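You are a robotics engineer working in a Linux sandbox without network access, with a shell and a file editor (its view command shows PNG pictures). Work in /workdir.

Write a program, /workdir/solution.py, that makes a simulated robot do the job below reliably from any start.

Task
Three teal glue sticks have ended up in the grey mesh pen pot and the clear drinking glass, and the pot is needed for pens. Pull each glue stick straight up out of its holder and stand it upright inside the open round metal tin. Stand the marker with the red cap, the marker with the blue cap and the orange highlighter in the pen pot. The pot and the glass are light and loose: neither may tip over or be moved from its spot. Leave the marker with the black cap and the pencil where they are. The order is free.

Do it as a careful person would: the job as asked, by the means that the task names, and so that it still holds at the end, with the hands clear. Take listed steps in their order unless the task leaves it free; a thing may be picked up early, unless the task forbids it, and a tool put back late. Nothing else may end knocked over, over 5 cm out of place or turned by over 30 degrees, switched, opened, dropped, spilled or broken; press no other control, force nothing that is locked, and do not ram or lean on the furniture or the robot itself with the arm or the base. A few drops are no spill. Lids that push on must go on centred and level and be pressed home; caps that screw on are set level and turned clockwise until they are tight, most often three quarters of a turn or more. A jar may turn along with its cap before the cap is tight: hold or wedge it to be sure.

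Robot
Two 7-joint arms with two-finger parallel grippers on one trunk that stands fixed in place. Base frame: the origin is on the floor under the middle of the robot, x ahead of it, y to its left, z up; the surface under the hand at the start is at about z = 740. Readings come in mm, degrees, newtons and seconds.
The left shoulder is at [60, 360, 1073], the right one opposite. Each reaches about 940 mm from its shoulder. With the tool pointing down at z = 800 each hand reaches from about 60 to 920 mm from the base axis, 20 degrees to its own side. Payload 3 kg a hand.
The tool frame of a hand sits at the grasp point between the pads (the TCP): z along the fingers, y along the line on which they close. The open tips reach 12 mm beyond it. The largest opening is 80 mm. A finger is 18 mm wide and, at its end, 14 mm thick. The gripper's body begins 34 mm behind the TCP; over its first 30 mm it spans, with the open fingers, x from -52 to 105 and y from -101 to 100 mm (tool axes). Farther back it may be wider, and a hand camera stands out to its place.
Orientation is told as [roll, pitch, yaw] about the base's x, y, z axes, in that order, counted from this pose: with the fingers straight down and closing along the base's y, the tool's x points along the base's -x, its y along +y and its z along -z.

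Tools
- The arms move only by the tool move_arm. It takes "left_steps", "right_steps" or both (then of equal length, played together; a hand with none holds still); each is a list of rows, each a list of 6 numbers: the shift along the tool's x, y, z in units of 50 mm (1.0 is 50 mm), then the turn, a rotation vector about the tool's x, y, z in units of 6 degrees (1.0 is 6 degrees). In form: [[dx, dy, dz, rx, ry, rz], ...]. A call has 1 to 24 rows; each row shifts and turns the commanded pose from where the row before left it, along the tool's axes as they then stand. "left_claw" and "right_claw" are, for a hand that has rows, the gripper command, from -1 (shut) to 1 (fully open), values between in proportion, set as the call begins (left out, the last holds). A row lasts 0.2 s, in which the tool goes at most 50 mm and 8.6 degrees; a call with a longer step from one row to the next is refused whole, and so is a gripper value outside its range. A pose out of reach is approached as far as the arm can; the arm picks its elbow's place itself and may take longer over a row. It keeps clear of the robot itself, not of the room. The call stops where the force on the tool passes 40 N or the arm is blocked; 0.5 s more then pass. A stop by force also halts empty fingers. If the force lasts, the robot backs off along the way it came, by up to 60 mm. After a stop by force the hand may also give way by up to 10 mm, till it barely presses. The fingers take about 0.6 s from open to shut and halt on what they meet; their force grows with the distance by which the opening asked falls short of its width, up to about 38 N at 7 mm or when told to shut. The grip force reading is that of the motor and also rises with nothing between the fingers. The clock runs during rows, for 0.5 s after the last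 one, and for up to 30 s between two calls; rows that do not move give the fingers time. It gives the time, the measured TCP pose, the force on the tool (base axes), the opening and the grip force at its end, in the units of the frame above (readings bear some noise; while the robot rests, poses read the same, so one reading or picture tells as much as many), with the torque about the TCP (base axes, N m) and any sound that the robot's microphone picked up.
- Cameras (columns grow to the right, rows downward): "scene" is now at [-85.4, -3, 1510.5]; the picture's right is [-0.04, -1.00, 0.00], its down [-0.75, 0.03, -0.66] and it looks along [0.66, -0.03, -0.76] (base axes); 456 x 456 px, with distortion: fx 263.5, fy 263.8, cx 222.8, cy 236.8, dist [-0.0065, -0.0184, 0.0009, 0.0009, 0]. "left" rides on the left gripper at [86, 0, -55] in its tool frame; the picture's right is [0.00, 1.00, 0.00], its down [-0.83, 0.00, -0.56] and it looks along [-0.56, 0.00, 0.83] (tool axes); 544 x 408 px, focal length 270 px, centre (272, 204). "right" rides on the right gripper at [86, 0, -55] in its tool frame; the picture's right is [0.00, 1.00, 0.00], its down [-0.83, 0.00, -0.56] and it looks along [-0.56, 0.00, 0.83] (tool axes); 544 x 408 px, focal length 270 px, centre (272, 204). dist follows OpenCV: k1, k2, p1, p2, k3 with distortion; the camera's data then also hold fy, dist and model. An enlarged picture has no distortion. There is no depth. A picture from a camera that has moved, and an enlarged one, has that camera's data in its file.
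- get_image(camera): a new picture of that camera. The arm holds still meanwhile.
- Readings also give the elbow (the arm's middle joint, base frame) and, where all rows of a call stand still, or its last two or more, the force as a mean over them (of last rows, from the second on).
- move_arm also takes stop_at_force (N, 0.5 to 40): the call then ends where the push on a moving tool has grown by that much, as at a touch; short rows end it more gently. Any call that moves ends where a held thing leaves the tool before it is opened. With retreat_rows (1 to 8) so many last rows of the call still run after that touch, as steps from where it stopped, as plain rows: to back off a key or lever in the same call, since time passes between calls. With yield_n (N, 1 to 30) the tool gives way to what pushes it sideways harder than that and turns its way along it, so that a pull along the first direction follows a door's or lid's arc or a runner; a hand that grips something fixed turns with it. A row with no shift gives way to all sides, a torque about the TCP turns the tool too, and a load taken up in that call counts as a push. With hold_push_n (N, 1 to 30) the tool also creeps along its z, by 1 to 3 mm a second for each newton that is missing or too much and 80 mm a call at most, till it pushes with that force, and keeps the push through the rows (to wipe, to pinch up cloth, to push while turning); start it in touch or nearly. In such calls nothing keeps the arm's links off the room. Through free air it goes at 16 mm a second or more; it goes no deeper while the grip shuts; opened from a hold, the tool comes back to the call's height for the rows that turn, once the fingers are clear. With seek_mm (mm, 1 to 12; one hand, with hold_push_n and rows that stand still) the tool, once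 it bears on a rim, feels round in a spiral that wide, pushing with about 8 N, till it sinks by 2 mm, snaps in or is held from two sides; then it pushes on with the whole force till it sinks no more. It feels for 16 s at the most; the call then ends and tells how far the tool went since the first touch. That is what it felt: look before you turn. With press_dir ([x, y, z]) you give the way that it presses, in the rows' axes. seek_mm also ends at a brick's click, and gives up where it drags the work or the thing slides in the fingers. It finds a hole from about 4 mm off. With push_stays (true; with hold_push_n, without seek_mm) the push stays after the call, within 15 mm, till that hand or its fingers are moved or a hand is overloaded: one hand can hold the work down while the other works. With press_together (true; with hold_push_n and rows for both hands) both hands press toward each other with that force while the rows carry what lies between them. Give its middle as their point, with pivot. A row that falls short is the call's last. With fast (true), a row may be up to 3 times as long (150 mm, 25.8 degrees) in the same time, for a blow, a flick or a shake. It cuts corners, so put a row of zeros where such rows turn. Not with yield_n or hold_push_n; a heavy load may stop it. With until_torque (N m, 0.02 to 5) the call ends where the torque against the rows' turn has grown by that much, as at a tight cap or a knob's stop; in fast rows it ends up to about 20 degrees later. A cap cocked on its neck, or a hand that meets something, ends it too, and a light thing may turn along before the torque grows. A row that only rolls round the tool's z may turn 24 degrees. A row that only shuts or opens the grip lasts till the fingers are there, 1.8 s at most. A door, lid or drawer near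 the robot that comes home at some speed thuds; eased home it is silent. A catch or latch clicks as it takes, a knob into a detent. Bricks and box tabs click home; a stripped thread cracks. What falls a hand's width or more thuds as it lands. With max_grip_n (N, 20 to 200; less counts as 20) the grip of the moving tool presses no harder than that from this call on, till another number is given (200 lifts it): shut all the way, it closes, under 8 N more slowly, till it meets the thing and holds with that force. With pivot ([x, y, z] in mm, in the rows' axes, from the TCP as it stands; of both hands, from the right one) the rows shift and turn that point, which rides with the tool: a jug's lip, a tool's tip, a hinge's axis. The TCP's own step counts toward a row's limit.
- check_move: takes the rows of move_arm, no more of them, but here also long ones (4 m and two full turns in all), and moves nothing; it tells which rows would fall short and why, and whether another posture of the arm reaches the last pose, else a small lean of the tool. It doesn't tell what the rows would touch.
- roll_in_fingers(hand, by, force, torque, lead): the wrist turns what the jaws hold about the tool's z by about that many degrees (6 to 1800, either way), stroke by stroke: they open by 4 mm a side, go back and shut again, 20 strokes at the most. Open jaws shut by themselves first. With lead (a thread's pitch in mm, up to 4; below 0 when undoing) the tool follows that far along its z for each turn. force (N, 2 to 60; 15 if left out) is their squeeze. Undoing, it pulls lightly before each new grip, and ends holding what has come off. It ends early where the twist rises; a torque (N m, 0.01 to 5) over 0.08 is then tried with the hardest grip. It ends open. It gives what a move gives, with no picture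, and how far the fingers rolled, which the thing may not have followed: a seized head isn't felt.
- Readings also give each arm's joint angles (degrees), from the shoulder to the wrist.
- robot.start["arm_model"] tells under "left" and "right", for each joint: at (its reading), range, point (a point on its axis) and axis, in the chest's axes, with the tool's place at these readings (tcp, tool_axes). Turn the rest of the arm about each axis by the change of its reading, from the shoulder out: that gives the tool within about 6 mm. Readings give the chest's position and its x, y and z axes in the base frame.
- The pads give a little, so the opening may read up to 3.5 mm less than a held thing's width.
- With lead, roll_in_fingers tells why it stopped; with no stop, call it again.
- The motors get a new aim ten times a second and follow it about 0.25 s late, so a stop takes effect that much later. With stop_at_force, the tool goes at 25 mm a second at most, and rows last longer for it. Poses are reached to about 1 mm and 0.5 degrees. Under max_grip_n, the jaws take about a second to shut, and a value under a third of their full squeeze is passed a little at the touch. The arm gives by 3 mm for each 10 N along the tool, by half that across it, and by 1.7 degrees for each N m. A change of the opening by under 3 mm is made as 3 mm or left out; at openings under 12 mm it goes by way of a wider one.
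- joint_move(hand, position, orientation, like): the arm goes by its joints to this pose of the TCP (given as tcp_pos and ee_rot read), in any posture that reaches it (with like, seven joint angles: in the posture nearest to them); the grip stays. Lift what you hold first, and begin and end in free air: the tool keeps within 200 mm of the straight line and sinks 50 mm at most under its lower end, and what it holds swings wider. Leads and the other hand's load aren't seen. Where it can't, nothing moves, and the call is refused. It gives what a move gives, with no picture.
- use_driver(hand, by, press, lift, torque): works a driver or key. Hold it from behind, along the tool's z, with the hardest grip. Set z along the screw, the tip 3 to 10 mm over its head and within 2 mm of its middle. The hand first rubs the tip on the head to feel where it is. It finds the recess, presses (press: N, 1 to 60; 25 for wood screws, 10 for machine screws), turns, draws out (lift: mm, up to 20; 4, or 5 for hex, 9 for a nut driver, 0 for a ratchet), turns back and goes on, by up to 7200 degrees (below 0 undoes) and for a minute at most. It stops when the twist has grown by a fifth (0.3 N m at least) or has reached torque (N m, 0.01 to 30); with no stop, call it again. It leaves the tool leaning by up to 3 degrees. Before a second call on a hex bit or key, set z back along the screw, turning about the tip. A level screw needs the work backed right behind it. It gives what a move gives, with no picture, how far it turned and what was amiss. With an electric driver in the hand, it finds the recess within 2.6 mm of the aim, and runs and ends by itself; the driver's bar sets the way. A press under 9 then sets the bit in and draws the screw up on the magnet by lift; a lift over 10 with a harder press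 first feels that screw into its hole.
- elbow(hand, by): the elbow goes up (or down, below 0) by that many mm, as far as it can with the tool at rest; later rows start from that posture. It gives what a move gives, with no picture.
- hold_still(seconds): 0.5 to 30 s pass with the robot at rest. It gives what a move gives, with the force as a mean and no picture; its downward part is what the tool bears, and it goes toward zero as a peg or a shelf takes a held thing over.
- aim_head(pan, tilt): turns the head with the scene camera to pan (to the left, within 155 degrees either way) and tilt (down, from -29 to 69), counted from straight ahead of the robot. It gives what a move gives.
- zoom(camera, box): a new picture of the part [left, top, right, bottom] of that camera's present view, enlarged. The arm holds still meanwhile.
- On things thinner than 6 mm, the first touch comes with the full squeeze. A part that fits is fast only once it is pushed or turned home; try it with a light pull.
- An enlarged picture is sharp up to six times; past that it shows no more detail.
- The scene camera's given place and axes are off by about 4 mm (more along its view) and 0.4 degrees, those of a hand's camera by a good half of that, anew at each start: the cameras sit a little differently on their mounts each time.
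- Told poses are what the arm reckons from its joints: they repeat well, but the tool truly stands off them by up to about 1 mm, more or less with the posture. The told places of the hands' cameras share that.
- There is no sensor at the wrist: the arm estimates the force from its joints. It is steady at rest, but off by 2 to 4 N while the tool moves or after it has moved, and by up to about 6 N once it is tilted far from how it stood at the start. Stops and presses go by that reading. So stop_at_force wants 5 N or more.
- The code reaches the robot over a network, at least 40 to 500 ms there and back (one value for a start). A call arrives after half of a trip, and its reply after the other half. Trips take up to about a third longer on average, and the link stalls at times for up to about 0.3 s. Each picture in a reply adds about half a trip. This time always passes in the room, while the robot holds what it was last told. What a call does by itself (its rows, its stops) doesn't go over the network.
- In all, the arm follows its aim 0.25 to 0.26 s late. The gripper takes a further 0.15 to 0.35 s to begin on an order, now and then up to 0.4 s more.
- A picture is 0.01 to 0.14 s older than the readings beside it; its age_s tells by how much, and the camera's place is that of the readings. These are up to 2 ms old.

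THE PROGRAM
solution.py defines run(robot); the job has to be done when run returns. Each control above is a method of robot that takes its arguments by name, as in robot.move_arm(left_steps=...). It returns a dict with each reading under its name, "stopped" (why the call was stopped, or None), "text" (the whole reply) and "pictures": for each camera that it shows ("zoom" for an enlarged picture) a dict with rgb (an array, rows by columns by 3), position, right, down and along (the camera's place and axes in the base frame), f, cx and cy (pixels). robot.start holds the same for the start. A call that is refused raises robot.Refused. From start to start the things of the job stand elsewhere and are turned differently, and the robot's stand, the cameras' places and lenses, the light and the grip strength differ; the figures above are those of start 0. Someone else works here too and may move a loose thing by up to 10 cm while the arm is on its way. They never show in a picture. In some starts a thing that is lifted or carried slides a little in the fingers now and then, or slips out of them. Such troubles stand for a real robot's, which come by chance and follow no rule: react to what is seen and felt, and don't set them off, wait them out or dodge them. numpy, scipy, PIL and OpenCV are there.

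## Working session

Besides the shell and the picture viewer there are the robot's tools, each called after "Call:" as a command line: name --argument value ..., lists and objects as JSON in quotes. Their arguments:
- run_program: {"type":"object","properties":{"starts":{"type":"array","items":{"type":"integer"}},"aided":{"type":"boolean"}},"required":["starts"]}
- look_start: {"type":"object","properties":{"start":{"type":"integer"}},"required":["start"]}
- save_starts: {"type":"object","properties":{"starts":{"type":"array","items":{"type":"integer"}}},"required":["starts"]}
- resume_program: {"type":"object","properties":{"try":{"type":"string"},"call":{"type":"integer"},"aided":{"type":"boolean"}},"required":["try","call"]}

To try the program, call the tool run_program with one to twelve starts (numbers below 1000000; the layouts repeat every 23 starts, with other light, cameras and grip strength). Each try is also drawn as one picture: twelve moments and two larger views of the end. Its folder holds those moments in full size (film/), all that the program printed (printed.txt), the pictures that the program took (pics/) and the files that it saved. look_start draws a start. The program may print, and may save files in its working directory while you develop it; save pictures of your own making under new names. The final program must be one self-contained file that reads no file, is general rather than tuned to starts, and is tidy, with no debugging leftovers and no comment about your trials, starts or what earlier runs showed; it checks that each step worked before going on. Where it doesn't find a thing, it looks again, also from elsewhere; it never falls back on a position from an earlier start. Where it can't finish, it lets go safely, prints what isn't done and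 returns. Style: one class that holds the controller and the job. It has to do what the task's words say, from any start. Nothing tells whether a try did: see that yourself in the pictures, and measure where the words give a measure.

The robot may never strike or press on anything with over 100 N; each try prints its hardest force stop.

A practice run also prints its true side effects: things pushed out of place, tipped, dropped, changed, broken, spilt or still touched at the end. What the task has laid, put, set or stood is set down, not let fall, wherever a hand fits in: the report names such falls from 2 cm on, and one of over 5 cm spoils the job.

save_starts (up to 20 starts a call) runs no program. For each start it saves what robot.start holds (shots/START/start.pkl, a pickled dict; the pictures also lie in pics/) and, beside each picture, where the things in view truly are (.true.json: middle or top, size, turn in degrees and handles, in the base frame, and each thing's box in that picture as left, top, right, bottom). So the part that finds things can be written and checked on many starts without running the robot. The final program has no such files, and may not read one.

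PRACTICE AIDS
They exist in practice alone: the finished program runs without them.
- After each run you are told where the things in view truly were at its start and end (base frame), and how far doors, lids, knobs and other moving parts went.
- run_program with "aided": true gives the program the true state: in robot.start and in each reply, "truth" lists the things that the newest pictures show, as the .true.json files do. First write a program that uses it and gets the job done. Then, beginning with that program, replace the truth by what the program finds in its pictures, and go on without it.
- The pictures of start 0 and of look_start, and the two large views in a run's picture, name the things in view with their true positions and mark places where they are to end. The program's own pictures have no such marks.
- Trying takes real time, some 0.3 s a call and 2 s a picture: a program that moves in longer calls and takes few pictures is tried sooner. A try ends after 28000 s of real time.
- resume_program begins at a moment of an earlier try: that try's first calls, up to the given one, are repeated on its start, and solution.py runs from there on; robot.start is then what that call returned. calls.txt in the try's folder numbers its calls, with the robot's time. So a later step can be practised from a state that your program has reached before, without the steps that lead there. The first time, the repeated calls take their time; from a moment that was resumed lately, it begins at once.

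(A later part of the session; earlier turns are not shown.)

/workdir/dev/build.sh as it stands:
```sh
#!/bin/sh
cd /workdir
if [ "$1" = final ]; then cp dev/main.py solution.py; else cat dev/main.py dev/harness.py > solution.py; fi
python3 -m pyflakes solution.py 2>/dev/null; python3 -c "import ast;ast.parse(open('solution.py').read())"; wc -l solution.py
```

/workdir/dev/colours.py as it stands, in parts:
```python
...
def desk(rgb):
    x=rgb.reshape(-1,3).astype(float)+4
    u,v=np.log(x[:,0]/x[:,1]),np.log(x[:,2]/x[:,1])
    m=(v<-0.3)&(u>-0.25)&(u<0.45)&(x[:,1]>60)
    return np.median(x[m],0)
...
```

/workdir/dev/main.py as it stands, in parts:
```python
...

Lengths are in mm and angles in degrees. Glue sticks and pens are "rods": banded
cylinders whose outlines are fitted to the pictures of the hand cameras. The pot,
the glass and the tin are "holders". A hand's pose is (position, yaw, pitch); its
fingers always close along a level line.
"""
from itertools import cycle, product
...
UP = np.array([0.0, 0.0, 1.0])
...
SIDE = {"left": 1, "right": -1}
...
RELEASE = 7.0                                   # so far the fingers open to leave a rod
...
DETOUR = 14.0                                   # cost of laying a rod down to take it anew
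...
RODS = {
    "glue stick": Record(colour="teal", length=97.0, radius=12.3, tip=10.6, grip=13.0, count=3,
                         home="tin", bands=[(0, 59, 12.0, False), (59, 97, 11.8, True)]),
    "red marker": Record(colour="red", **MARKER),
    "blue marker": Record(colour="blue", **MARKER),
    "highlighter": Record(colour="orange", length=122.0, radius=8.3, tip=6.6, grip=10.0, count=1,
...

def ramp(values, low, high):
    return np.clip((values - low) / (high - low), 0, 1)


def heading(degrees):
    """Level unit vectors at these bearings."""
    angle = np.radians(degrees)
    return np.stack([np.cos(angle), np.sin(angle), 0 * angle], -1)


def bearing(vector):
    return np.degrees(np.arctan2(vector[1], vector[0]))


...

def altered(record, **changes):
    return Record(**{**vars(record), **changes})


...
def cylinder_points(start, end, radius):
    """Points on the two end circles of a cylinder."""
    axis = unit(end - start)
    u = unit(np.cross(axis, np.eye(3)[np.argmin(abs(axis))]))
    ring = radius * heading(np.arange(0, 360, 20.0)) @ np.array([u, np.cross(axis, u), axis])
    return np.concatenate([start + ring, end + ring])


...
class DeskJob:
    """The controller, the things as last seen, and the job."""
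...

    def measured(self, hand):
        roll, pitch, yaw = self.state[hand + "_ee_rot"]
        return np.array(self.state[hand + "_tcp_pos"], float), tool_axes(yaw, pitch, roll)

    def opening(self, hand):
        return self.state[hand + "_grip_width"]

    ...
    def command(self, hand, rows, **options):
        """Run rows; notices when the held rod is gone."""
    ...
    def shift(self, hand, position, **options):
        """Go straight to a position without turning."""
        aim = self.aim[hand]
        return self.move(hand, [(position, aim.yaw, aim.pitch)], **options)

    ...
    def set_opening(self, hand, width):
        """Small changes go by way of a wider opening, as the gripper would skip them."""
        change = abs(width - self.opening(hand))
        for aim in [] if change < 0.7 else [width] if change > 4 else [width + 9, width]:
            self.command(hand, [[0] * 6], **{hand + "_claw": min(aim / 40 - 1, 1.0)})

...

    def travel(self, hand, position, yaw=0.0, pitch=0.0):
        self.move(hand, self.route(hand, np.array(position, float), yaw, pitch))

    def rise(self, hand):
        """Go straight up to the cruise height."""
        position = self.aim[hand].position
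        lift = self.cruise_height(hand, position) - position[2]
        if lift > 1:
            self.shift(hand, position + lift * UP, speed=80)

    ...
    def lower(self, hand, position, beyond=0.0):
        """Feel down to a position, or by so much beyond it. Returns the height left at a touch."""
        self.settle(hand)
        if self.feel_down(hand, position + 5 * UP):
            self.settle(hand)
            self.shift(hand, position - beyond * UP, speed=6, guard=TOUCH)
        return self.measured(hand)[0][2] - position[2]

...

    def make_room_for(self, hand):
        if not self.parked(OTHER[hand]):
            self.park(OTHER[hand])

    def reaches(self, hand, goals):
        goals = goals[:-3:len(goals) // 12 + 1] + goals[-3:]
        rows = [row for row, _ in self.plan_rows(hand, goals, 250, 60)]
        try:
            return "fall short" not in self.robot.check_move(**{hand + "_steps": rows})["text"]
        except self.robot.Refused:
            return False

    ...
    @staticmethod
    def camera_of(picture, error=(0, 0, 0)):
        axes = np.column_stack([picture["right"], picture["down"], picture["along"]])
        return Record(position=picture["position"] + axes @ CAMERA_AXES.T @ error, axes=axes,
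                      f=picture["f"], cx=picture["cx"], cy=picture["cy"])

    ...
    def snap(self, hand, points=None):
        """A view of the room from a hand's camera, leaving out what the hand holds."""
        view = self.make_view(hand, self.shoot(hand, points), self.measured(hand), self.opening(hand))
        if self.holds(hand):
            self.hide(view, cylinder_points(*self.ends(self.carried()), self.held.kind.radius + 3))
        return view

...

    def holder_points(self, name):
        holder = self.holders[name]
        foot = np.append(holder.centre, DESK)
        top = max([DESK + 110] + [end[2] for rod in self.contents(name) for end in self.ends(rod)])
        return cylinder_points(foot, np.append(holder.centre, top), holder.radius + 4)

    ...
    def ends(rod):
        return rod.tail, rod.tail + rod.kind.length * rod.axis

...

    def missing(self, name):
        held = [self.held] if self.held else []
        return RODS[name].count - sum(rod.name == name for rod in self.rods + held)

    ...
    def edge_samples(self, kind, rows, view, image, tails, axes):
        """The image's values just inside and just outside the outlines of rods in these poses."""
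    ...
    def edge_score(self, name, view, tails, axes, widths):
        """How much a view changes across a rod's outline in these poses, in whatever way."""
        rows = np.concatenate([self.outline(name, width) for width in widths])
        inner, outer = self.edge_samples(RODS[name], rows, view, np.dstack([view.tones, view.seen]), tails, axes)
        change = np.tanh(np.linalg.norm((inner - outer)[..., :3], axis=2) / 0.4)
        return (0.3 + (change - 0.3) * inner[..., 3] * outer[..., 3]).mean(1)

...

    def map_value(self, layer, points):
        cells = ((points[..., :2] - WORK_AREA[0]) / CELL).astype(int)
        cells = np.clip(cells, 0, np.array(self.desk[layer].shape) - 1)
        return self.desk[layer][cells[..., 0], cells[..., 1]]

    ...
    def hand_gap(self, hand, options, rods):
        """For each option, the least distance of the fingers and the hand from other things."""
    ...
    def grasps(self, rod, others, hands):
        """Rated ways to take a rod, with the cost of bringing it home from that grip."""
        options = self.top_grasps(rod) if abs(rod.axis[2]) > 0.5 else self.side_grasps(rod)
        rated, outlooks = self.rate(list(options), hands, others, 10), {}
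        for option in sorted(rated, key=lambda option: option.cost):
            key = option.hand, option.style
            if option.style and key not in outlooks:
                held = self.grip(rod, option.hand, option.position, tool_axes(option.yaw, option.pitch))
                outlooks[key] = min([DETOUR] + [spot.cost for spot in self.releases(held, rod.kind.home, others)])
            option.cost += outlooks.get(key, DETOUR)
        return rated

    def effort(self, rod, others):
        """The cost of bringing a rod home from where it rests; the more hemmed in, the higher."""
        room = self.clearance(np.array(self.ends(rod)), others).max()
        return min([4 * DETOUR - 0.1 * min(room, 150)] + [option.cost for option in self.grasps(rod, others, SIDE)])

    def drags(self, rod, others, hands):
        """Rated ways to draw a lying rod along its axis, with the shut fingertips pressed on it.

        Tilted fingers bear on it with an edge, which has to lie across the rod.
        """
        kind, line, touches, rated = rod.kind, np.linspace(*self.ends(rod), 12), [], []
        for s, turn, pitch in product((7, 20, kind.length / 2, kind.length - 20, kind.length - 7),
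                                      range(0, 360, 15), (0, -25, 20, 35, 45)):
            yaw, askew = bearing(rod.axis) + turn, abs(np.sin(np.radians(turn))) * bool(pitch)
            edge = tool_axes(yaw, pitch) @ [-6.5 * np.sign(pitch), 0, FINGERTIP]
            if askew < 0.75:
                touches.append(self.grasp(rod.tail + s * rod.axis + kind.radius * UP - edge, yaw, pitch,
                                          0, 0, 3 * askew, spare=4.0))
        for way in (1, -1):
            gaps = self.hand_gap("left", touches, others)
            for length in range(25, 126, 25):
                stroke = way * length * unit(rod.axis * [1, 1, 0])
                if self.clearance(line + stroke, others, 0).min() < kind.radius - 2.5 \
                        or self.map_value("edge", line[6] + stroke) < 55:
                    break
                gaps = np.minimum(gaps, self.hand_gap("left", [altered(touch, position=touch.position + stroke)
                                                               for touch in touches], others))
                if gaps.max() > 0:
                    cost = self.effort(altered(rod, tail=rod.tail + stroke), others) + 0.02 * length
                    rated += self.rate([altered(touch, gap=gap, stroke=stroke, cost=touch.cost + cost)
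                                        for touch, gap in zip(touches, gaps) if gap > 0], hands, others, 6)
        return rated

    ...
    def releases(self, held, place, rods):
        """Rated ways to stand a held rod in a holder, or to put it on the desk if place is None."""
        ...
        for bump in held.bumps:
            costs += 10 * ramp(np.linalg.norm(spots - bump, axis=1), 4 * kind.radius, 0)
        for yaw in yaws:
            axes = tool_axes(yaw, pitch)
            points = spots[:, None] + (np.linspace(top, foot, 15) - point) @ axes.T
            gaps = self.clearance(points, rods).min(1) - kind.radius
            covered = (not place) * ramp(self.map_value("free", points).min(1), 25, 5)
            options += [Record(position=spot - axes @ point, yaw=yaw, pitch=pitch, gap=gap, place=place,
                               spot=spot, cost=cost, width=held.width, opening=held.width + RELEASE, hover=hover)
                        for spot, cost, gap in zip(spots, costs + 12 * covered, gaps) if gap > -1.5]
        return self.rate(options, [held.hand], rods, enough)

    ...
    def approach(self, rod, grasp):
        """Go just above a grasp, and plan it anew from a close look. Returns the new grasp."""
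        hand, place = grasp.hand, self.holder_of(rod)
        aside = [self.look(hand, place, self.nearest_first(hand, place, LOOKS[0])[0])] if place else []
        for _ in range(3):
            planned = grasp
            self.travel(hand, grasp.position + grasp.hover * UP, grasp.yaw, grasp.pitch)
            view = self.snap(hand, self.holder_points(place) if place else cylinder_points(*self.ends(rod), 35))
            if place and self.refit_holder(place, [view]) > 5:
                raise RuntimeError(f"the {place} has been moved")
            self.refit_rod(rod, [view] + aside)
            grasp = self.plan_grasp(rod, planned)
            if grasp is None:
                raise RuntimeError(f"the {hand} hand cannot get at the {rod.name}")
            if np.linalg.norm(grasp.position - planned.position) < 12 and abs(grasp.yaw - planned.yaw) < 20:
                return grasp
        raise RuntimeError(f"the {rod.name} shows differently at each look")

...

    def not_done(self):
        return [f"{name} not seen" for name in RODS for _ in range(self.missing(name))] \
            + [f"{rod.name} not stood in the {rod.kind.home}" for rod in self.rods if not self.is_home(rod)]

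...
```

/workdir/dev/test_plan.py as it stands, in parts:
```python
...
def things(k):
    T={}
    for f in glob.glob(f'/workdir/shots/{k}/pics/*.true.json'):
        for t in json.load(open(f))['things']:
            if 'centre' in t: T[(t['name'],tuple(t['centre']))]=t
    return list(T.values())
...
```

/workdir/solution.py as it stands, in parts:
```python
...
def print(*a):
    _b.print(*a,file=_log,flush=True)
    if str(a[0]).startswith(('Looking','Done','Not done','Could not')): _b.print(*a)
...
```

```bash
cd /workdir/dev; cat > exp2.py <<'E'


def run(robot):
    J=DeskJob(robot); h='right'; J.missing=lambda n:0
    def stick():
        J.travel(h,[600,-150,960],0)
        T=[t for t in robot.get_image(camera=h)['truth'] if t['name']=='glue stick' and t['centre'][1]>-260]
        print([(t['centre'],t['tilt'],t['yaw']) for t in T])
        return min(T,key=lambda t:t['centre'][2])
    for grip in (200,20):
        t=stick(); c=np.array(t['centre'],float); az=(t['yaw']+90)%180
        p=c-39*heading(az); p[2]=775
        J.set_opening(h,32)
        J.travel(h,p+90*UP,az,0); left=J.lower(h,p,beyond=3)
        print('lowered',J.measured(h)[0],J.state['right_ft_force'])
        J.command(h,[[0]*6]*6,right_claw=-1,max_grip_n=grip); print('shut',J.opening(h),J.measured(h)[0],J.state['right_ft_force'],J.state['right_grip_force'])
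        q=J.aim[h].position
        J.shift(h,q+25*UP,speed=30); print('lifted',J.opening(h),J.state['stopped'])
        T=[t for t in robot.get_image(camera=h)['truth'] if t['name']=='glue stick' and t['centre'][1]>-260]
        print([(t['centre'],t['tilt'],t['yaw']) for t in T])
        J.shift(h,q+2*UP,speed=30,guard=6); J.set_opening(h,32); J.rise(h)
E
cat main.py exp2.py > ../solution.py
```

```text
(no output)
```

Call:
resume_program --try "022_start50" --call 137 --aided true

```text
start 50: the program ran to its end; ended at 289 s after 26 calls; force stops 0; side effects: glue stick tipped; glue stick was dropped, not set down; glue stick was let fall 16 cm into its place; picture: runs/024_start50/film.png
truly, at the start (base frame, mm): glue stick middle [675.0, 0.0, 792.0], turned -90.0 degrees; tin top [626.0, -144.0, 744.0], turned -90.0 degrees; glue stick middle [705.0, 0.0, 792.0], turned -90.0 degrees; glue stick middle [680.0, -350.0, 800.0], turned -90.0 degrees; marker pen middle [575.0, -5.0, 749.0], turned 145.0 degrees; pen pot middle [690.0, 0.0, 789.0], turned -90.0 degrees; highlighter middle [537.0, 286.0, 748.0], turned 120.0 degrees; marker pen middle [658.0, 230.0, 749.0], turned 119.0 degrees; tumbler middle [680.0, -350.0, 786.0], turned -90.0 degrees; cable tin middle [626.0, -144.0, 775.0], turned -90.0 degrees
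truly, at the end (base frame, mm): glue stick middle [658.0, -143.0, 792.0], turned -69.0 degrees; tin top [626.0, -144.0, 744.0], turned -90.0 degrees; glue stick middle [632.0, -149.0, 756.0], turned 178.0 degrees; glue stick middle [680.0, -350.0, 800.0], turned -90.0 degrees; marker pen middle [575.0, -5.0, 749.0], turned 145.0 degrees; pen pot middle [690.0, 0.0, 789.0], turned -90.0 degrees; highlighter middle [537.0, 286.0, 748.0], turned 120.0 degrees; marker pen middle [658.0, 230.0, 749.0], turned 119.0 degrees; tumbler middle [680.0, -350.0, 786.0], turned -90.0 degrees; cable tin middle [626.0, -144.0, 775.0], turned -90.0 degrees; clear cables sticker middle [820.0, -194.0, 740.0], turned -106.0 degrees; backing of the cables sticker middle [822.0, -185.0, 740.0], turned -106.0 degrees; lake photo middle [827.0, -365.0, 740.0], turned -84.0 degrees; clear grow sticker middle [855.0, -31.0, 740.0], turned -59.0 degrees; backing of the grow sticker middle [850.0, -23.0, 740.0], turned -59.0 degrees; clear sticker paper packet middle [968.0, -196.0, 744.0], turned -87.0 degrees
truly, parts that move: printer test button slides from 0 (shut) to 2 (open) mm: -0 at the start, -0 to -0 on the way, -0 at the end; printer stop button slides from 0 (shut) to 2 (open) mm: -0 at the start, -0 to -0 on the way, -0 at the end; top pedestal drawer slides from 0 (shut) to 455 (open) mm: 0 at the start, 0 to 0 on the way, 0 at the end
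[([658.0, -143.0, 792.0], 0, -69.0), ([627.0, -149.0, 757.0], 90, 178.0)]
lowered [ 625.7 -188.   776.3] [2.4, -0.9, 2.2]
shut 0.0 [ 626.7 -187.8  781.2] [3.0, 1.1, 7.0] 31.7
lifted 0.0 None
[([658.0, -143.0, 792.0], 0, -69.0), ([632.0, -149.0, 756.0], 90, 178.0)]
[([658.0, -143.0, 792.0], 0, -69.0), ([632.0, -149.0, 756.0], 90, 178.0)]
lowered [ 631.1 -187.3  796.2] [1.5, 0.1, 0.9]
shut 0.2 [ 630.3 -188.1  796.3] [3.1, 1.4, -0.5] 0.1
lifted 0.2 None
[([658.0, -143.0, 792.0], 0, -69.0), ([632.0, -149.0, 756.0], 90, 178.0)]
```

```bash
cd /workdir/runs; cat 01[789]_start*/log.txt 023_start*/log.txt | grep "^     held" | python3 -c "
import sys,re,numpy as np
R=[]
for l in sys.stdin:
    m=re.search(r'held (\w+).*moved ([\d.]+) -> (.*)',l); 
    if m: R.append((m[1],float(m[2]),l[10:60].strip(),m[3][:60]))
print(len(R))
for n in ('glue','red','blue','high'):
    v=np.array([r[1] for r in R if r[0]==n]); print(n,len(v),np.sort(v)[-14:])
"; for f in 023_start104 023_start107 023_start111; do grep -B3 "left the tool" $f/log.txt | cut -c1-170; done
```

```text
248
glue 117 [1.5 1.5 1.6 1.6 1.8 1.8 1.8 1.9 2.  2.  2.  2.2 2.4 2.8]
red 40 [2.6 2.6 2.6 2.7 3.3 3.4 4.2 5.2 5.5 7.4 8.3 8.8 9.2 9.4]
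blue 49 [3.3 3.4 3.4 3.4 3.5 3.7 3.7 3.9 4.2 5.7 7.2 7.5 8.8 9. ]
high 42 [ 2.2  2.3  2.4  2.4  2.5  3.2  5.6  6.1  6.3  7.3  8.   9.4  9.6 10.5]
#135 t293    lowered off [0.3, -0.0, 0.1] q [-18, 38, 35, 131, 52, 9, 60]
#137 t296 DELIVER w 15.9
     plan ('left', [678.6, 37.3, 859.9], 'yaw -80 pitch -60 open 24.4 gap 6.4 cost 0.8', '', '', 'pot') 0.1s
      #139 t299 left [606.2, 181.9, 889.4] F [-0.9, -1.6, 0.3] stopped in row 8 (left hand): the held thing left the tool;  ['heard: thud']
     refit red [619.0, 17.0, 749.0] el0 az96 q0.72
     plan ('right', [614.2, 65.0, 755.9], 'yaw 96 pitch 30 open 41.4 gap 12.0 cost 2.9', (1, 30), None, '') 0.0s
#137 t259    lowered off [0.2, 0.2, -0.6] q [34, 66, 15, 61, -38, 78, -36]
      #139 t262 right [613.9, 65.6, 831.8] F [-1.4, -0.9, -1.6] stopped in row 6 (right hand): the held thing left the tool; 
     refit glue[654.0, 0.0, 792.0] el90 az0 q0.88
     plan ('left', [650.0, 0.0, 834.0], 'yaw 0 pitch 0 open 29.0 gap 1.5 cost 11.1', ('top', 0), None, '') 0.0s
#65 t144    lowered off [0.7, 0.1, -0.1] q [28, 42, 4, 93, -4, 45, 34]
      #67 t147 left [649.6, 0.4, 896.1] F [-0.2, 0.6, -1.3] stopped in row 5 (left hand): the held thing left the tool;  
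--
     refit red [544.0, 20.0, 749.0] el0 az-97 q0.76
     plan ('right', [549.8, 68.6, 755.9], 'yaw 83 pitch 30 open 41.4 gap 12.0 cost 1.9', (-1, 30), None, '') 0.0s
#189 t416    lowered off [-0.1, -0.4, 0.1] q [39, 58, 9, 74, -27, 75, -24]
      #191 t419 right [549.2, 67.8, 826.7] F [-1.5, -0.8, -1.7] stopped in row 5 (right hand): the held thing left the tool; 
```

```bash
cd /workdir/dev; python3 - <<'E'
s=open('main.py').read()
def rep(a,b,n=1):
    global s
    assert s.count(a)==n,(s.count(a),a)
    s=s.replace(a,b)
rep('''Lengths are in mm and angles in degrees. Glue sticks and pens are "rods": banded
cylinders whose outlines are fitted to the pictures of the hand cameras. The pot,
the glass and the tin are "holders". A hand's pose is (position, yaw, pitch); its
fingers always close along a level line.
''','''The job goes in rounds: find all things, then take one after another to its holder,
looking before each grasp and after each release. A step that fails raises
RuntimeError, and the next round begins with a fresh look at the whole desk.

Lengths are in mm and angles in degrees. Glue sticks and pens are "rods": banded
cylinders whose outlines are fitted to the pictures of the hand cameras. The pot,
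the glass and the tin are "holders". A hand's pose is (position, yaw, pitch); its
fingers always close along a level line.
''')
rep('''        inner, outer = self.edge_samples(RODS[name], rows, view, np.dstack([view.tones, view.seen]), tails, axes)
''','''        image = np.dstack([view.tones, view.seen])
        inner, outer = self.edge_samples(RODS[name], rows, view, image, tails, axes)
''')
rep('''                outlooks[key] = min([DETOUR] + [spot.cost for spot in self.releases(held, rod.kind.home, others)])
''','''                spots = self.releases(held, rod.kind.home, others)
                outlooks[key] = min([DETOUR] + [spot.cost for spot in spots])
''')
rep('''        return min([4 * DETOUR - 0.1 * min(room, 150)] + [option.cost for option in self.grasps(rod, others, SIDE)])
''','''        costs = [option.cost for option in self.grasps(rod, others, SIDE)]
        return min(costs + [4 * DETOUR - 0.1 * min(room, 150)])
''')
rep('''                gaps = np.minimum(gaps, self.hand_gap("left", [altered(touch, position=touch.position + stroke)
                                                               for touch in touches], others))
''','''                drawn = [altered(touch, position=touch.position + stroke) for touch in touches]
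                gaps = np.minimum(gaps, self.hand_gap("left", drawn, others))
''')
rep('''                               spot=spot, cost=cost, width=held.width, opening=held.width + RELEASE, hover=hover)
''','''                               spot=spot, cost=cost, hover=hover,
                               width=held.width, opening=held.width + RELEASE)
''')
rep('''            view = self.snap(hand, self.holder_points(place) if place else cylinder_points(*self.ends(rod), 35))
''','''            scene = self.holder_points(place) if place else cylinder_points(*self.ends(rod), 35)
            view = self.snap(hand, scene)
''')
rep('''def bearing(vector):
''','''def bearing(vector):
    """A vector's direction seen from above, from the base's x toward its y."""
''')
rep('''def ramp(values, low, high):
''','''def ramp(values, low, high):
    """0 at low and 1 at high, and no more or less beyond them."""
''')
rep('''def altered(record, **changes):
''','''def altered(record, **changes):
    """A copy of a record with some fields changed."""
''')
rep('''    def measured(self, hand):
''','''    def measured(self, hand):
        """The TCP's position and the tool's axes, as last read."""
''')
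rep('''    def travel(self, hand, position, yaw=0.0, pitch=0.0):
''','''    def travel(self, hand, position, yaw=0.0, pitch=0.0):
        """Go to a pose over the tops of all things."""
''')
rep('''    def make_room_for(self, hand):
''','''    def make_room_for(self, hand):
        """Take the other hand out of this one's way."""
''')
rep('''    def reaches(self, hand, goals):
''','''    def reaches(self, hand, goals):
        """Whether the robot's own check finds that the arm can follow these goals."""
''')
rep('''    def camera_of(picture, error=(0, 0, 0)):
''','''    def camera_of(picture, error=(0, 0, 0)):
        """The camera that took a picture, shifted by an error in the tool frame."""
''')
rep('''    def holder_points(self, name):
''','''    def holder_points(self, name):
        """Points that enclose a holder and what stands in it."""
''')
rep('''    def missing(self, name):
''','''    def missing(self, name):
        """How many rods of this kind are neither noted nor held."""
''')
rep('''    def not_done(self):
''','''    def not_done(self):
        """What is left of the job, in words."""
''')
rep('''    def map_value(self, layer, points):
''','''    def map_value(self, layer, points):
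        """A layer of the map under points in the base frame."""
''')
open('main.py','w').write(s)
E
awk 'length>110 {print FILENAME":"FNR": "length}' main.py; cp main.py main_025.py; ./build.sh
```

```text
1539 solution.py
```

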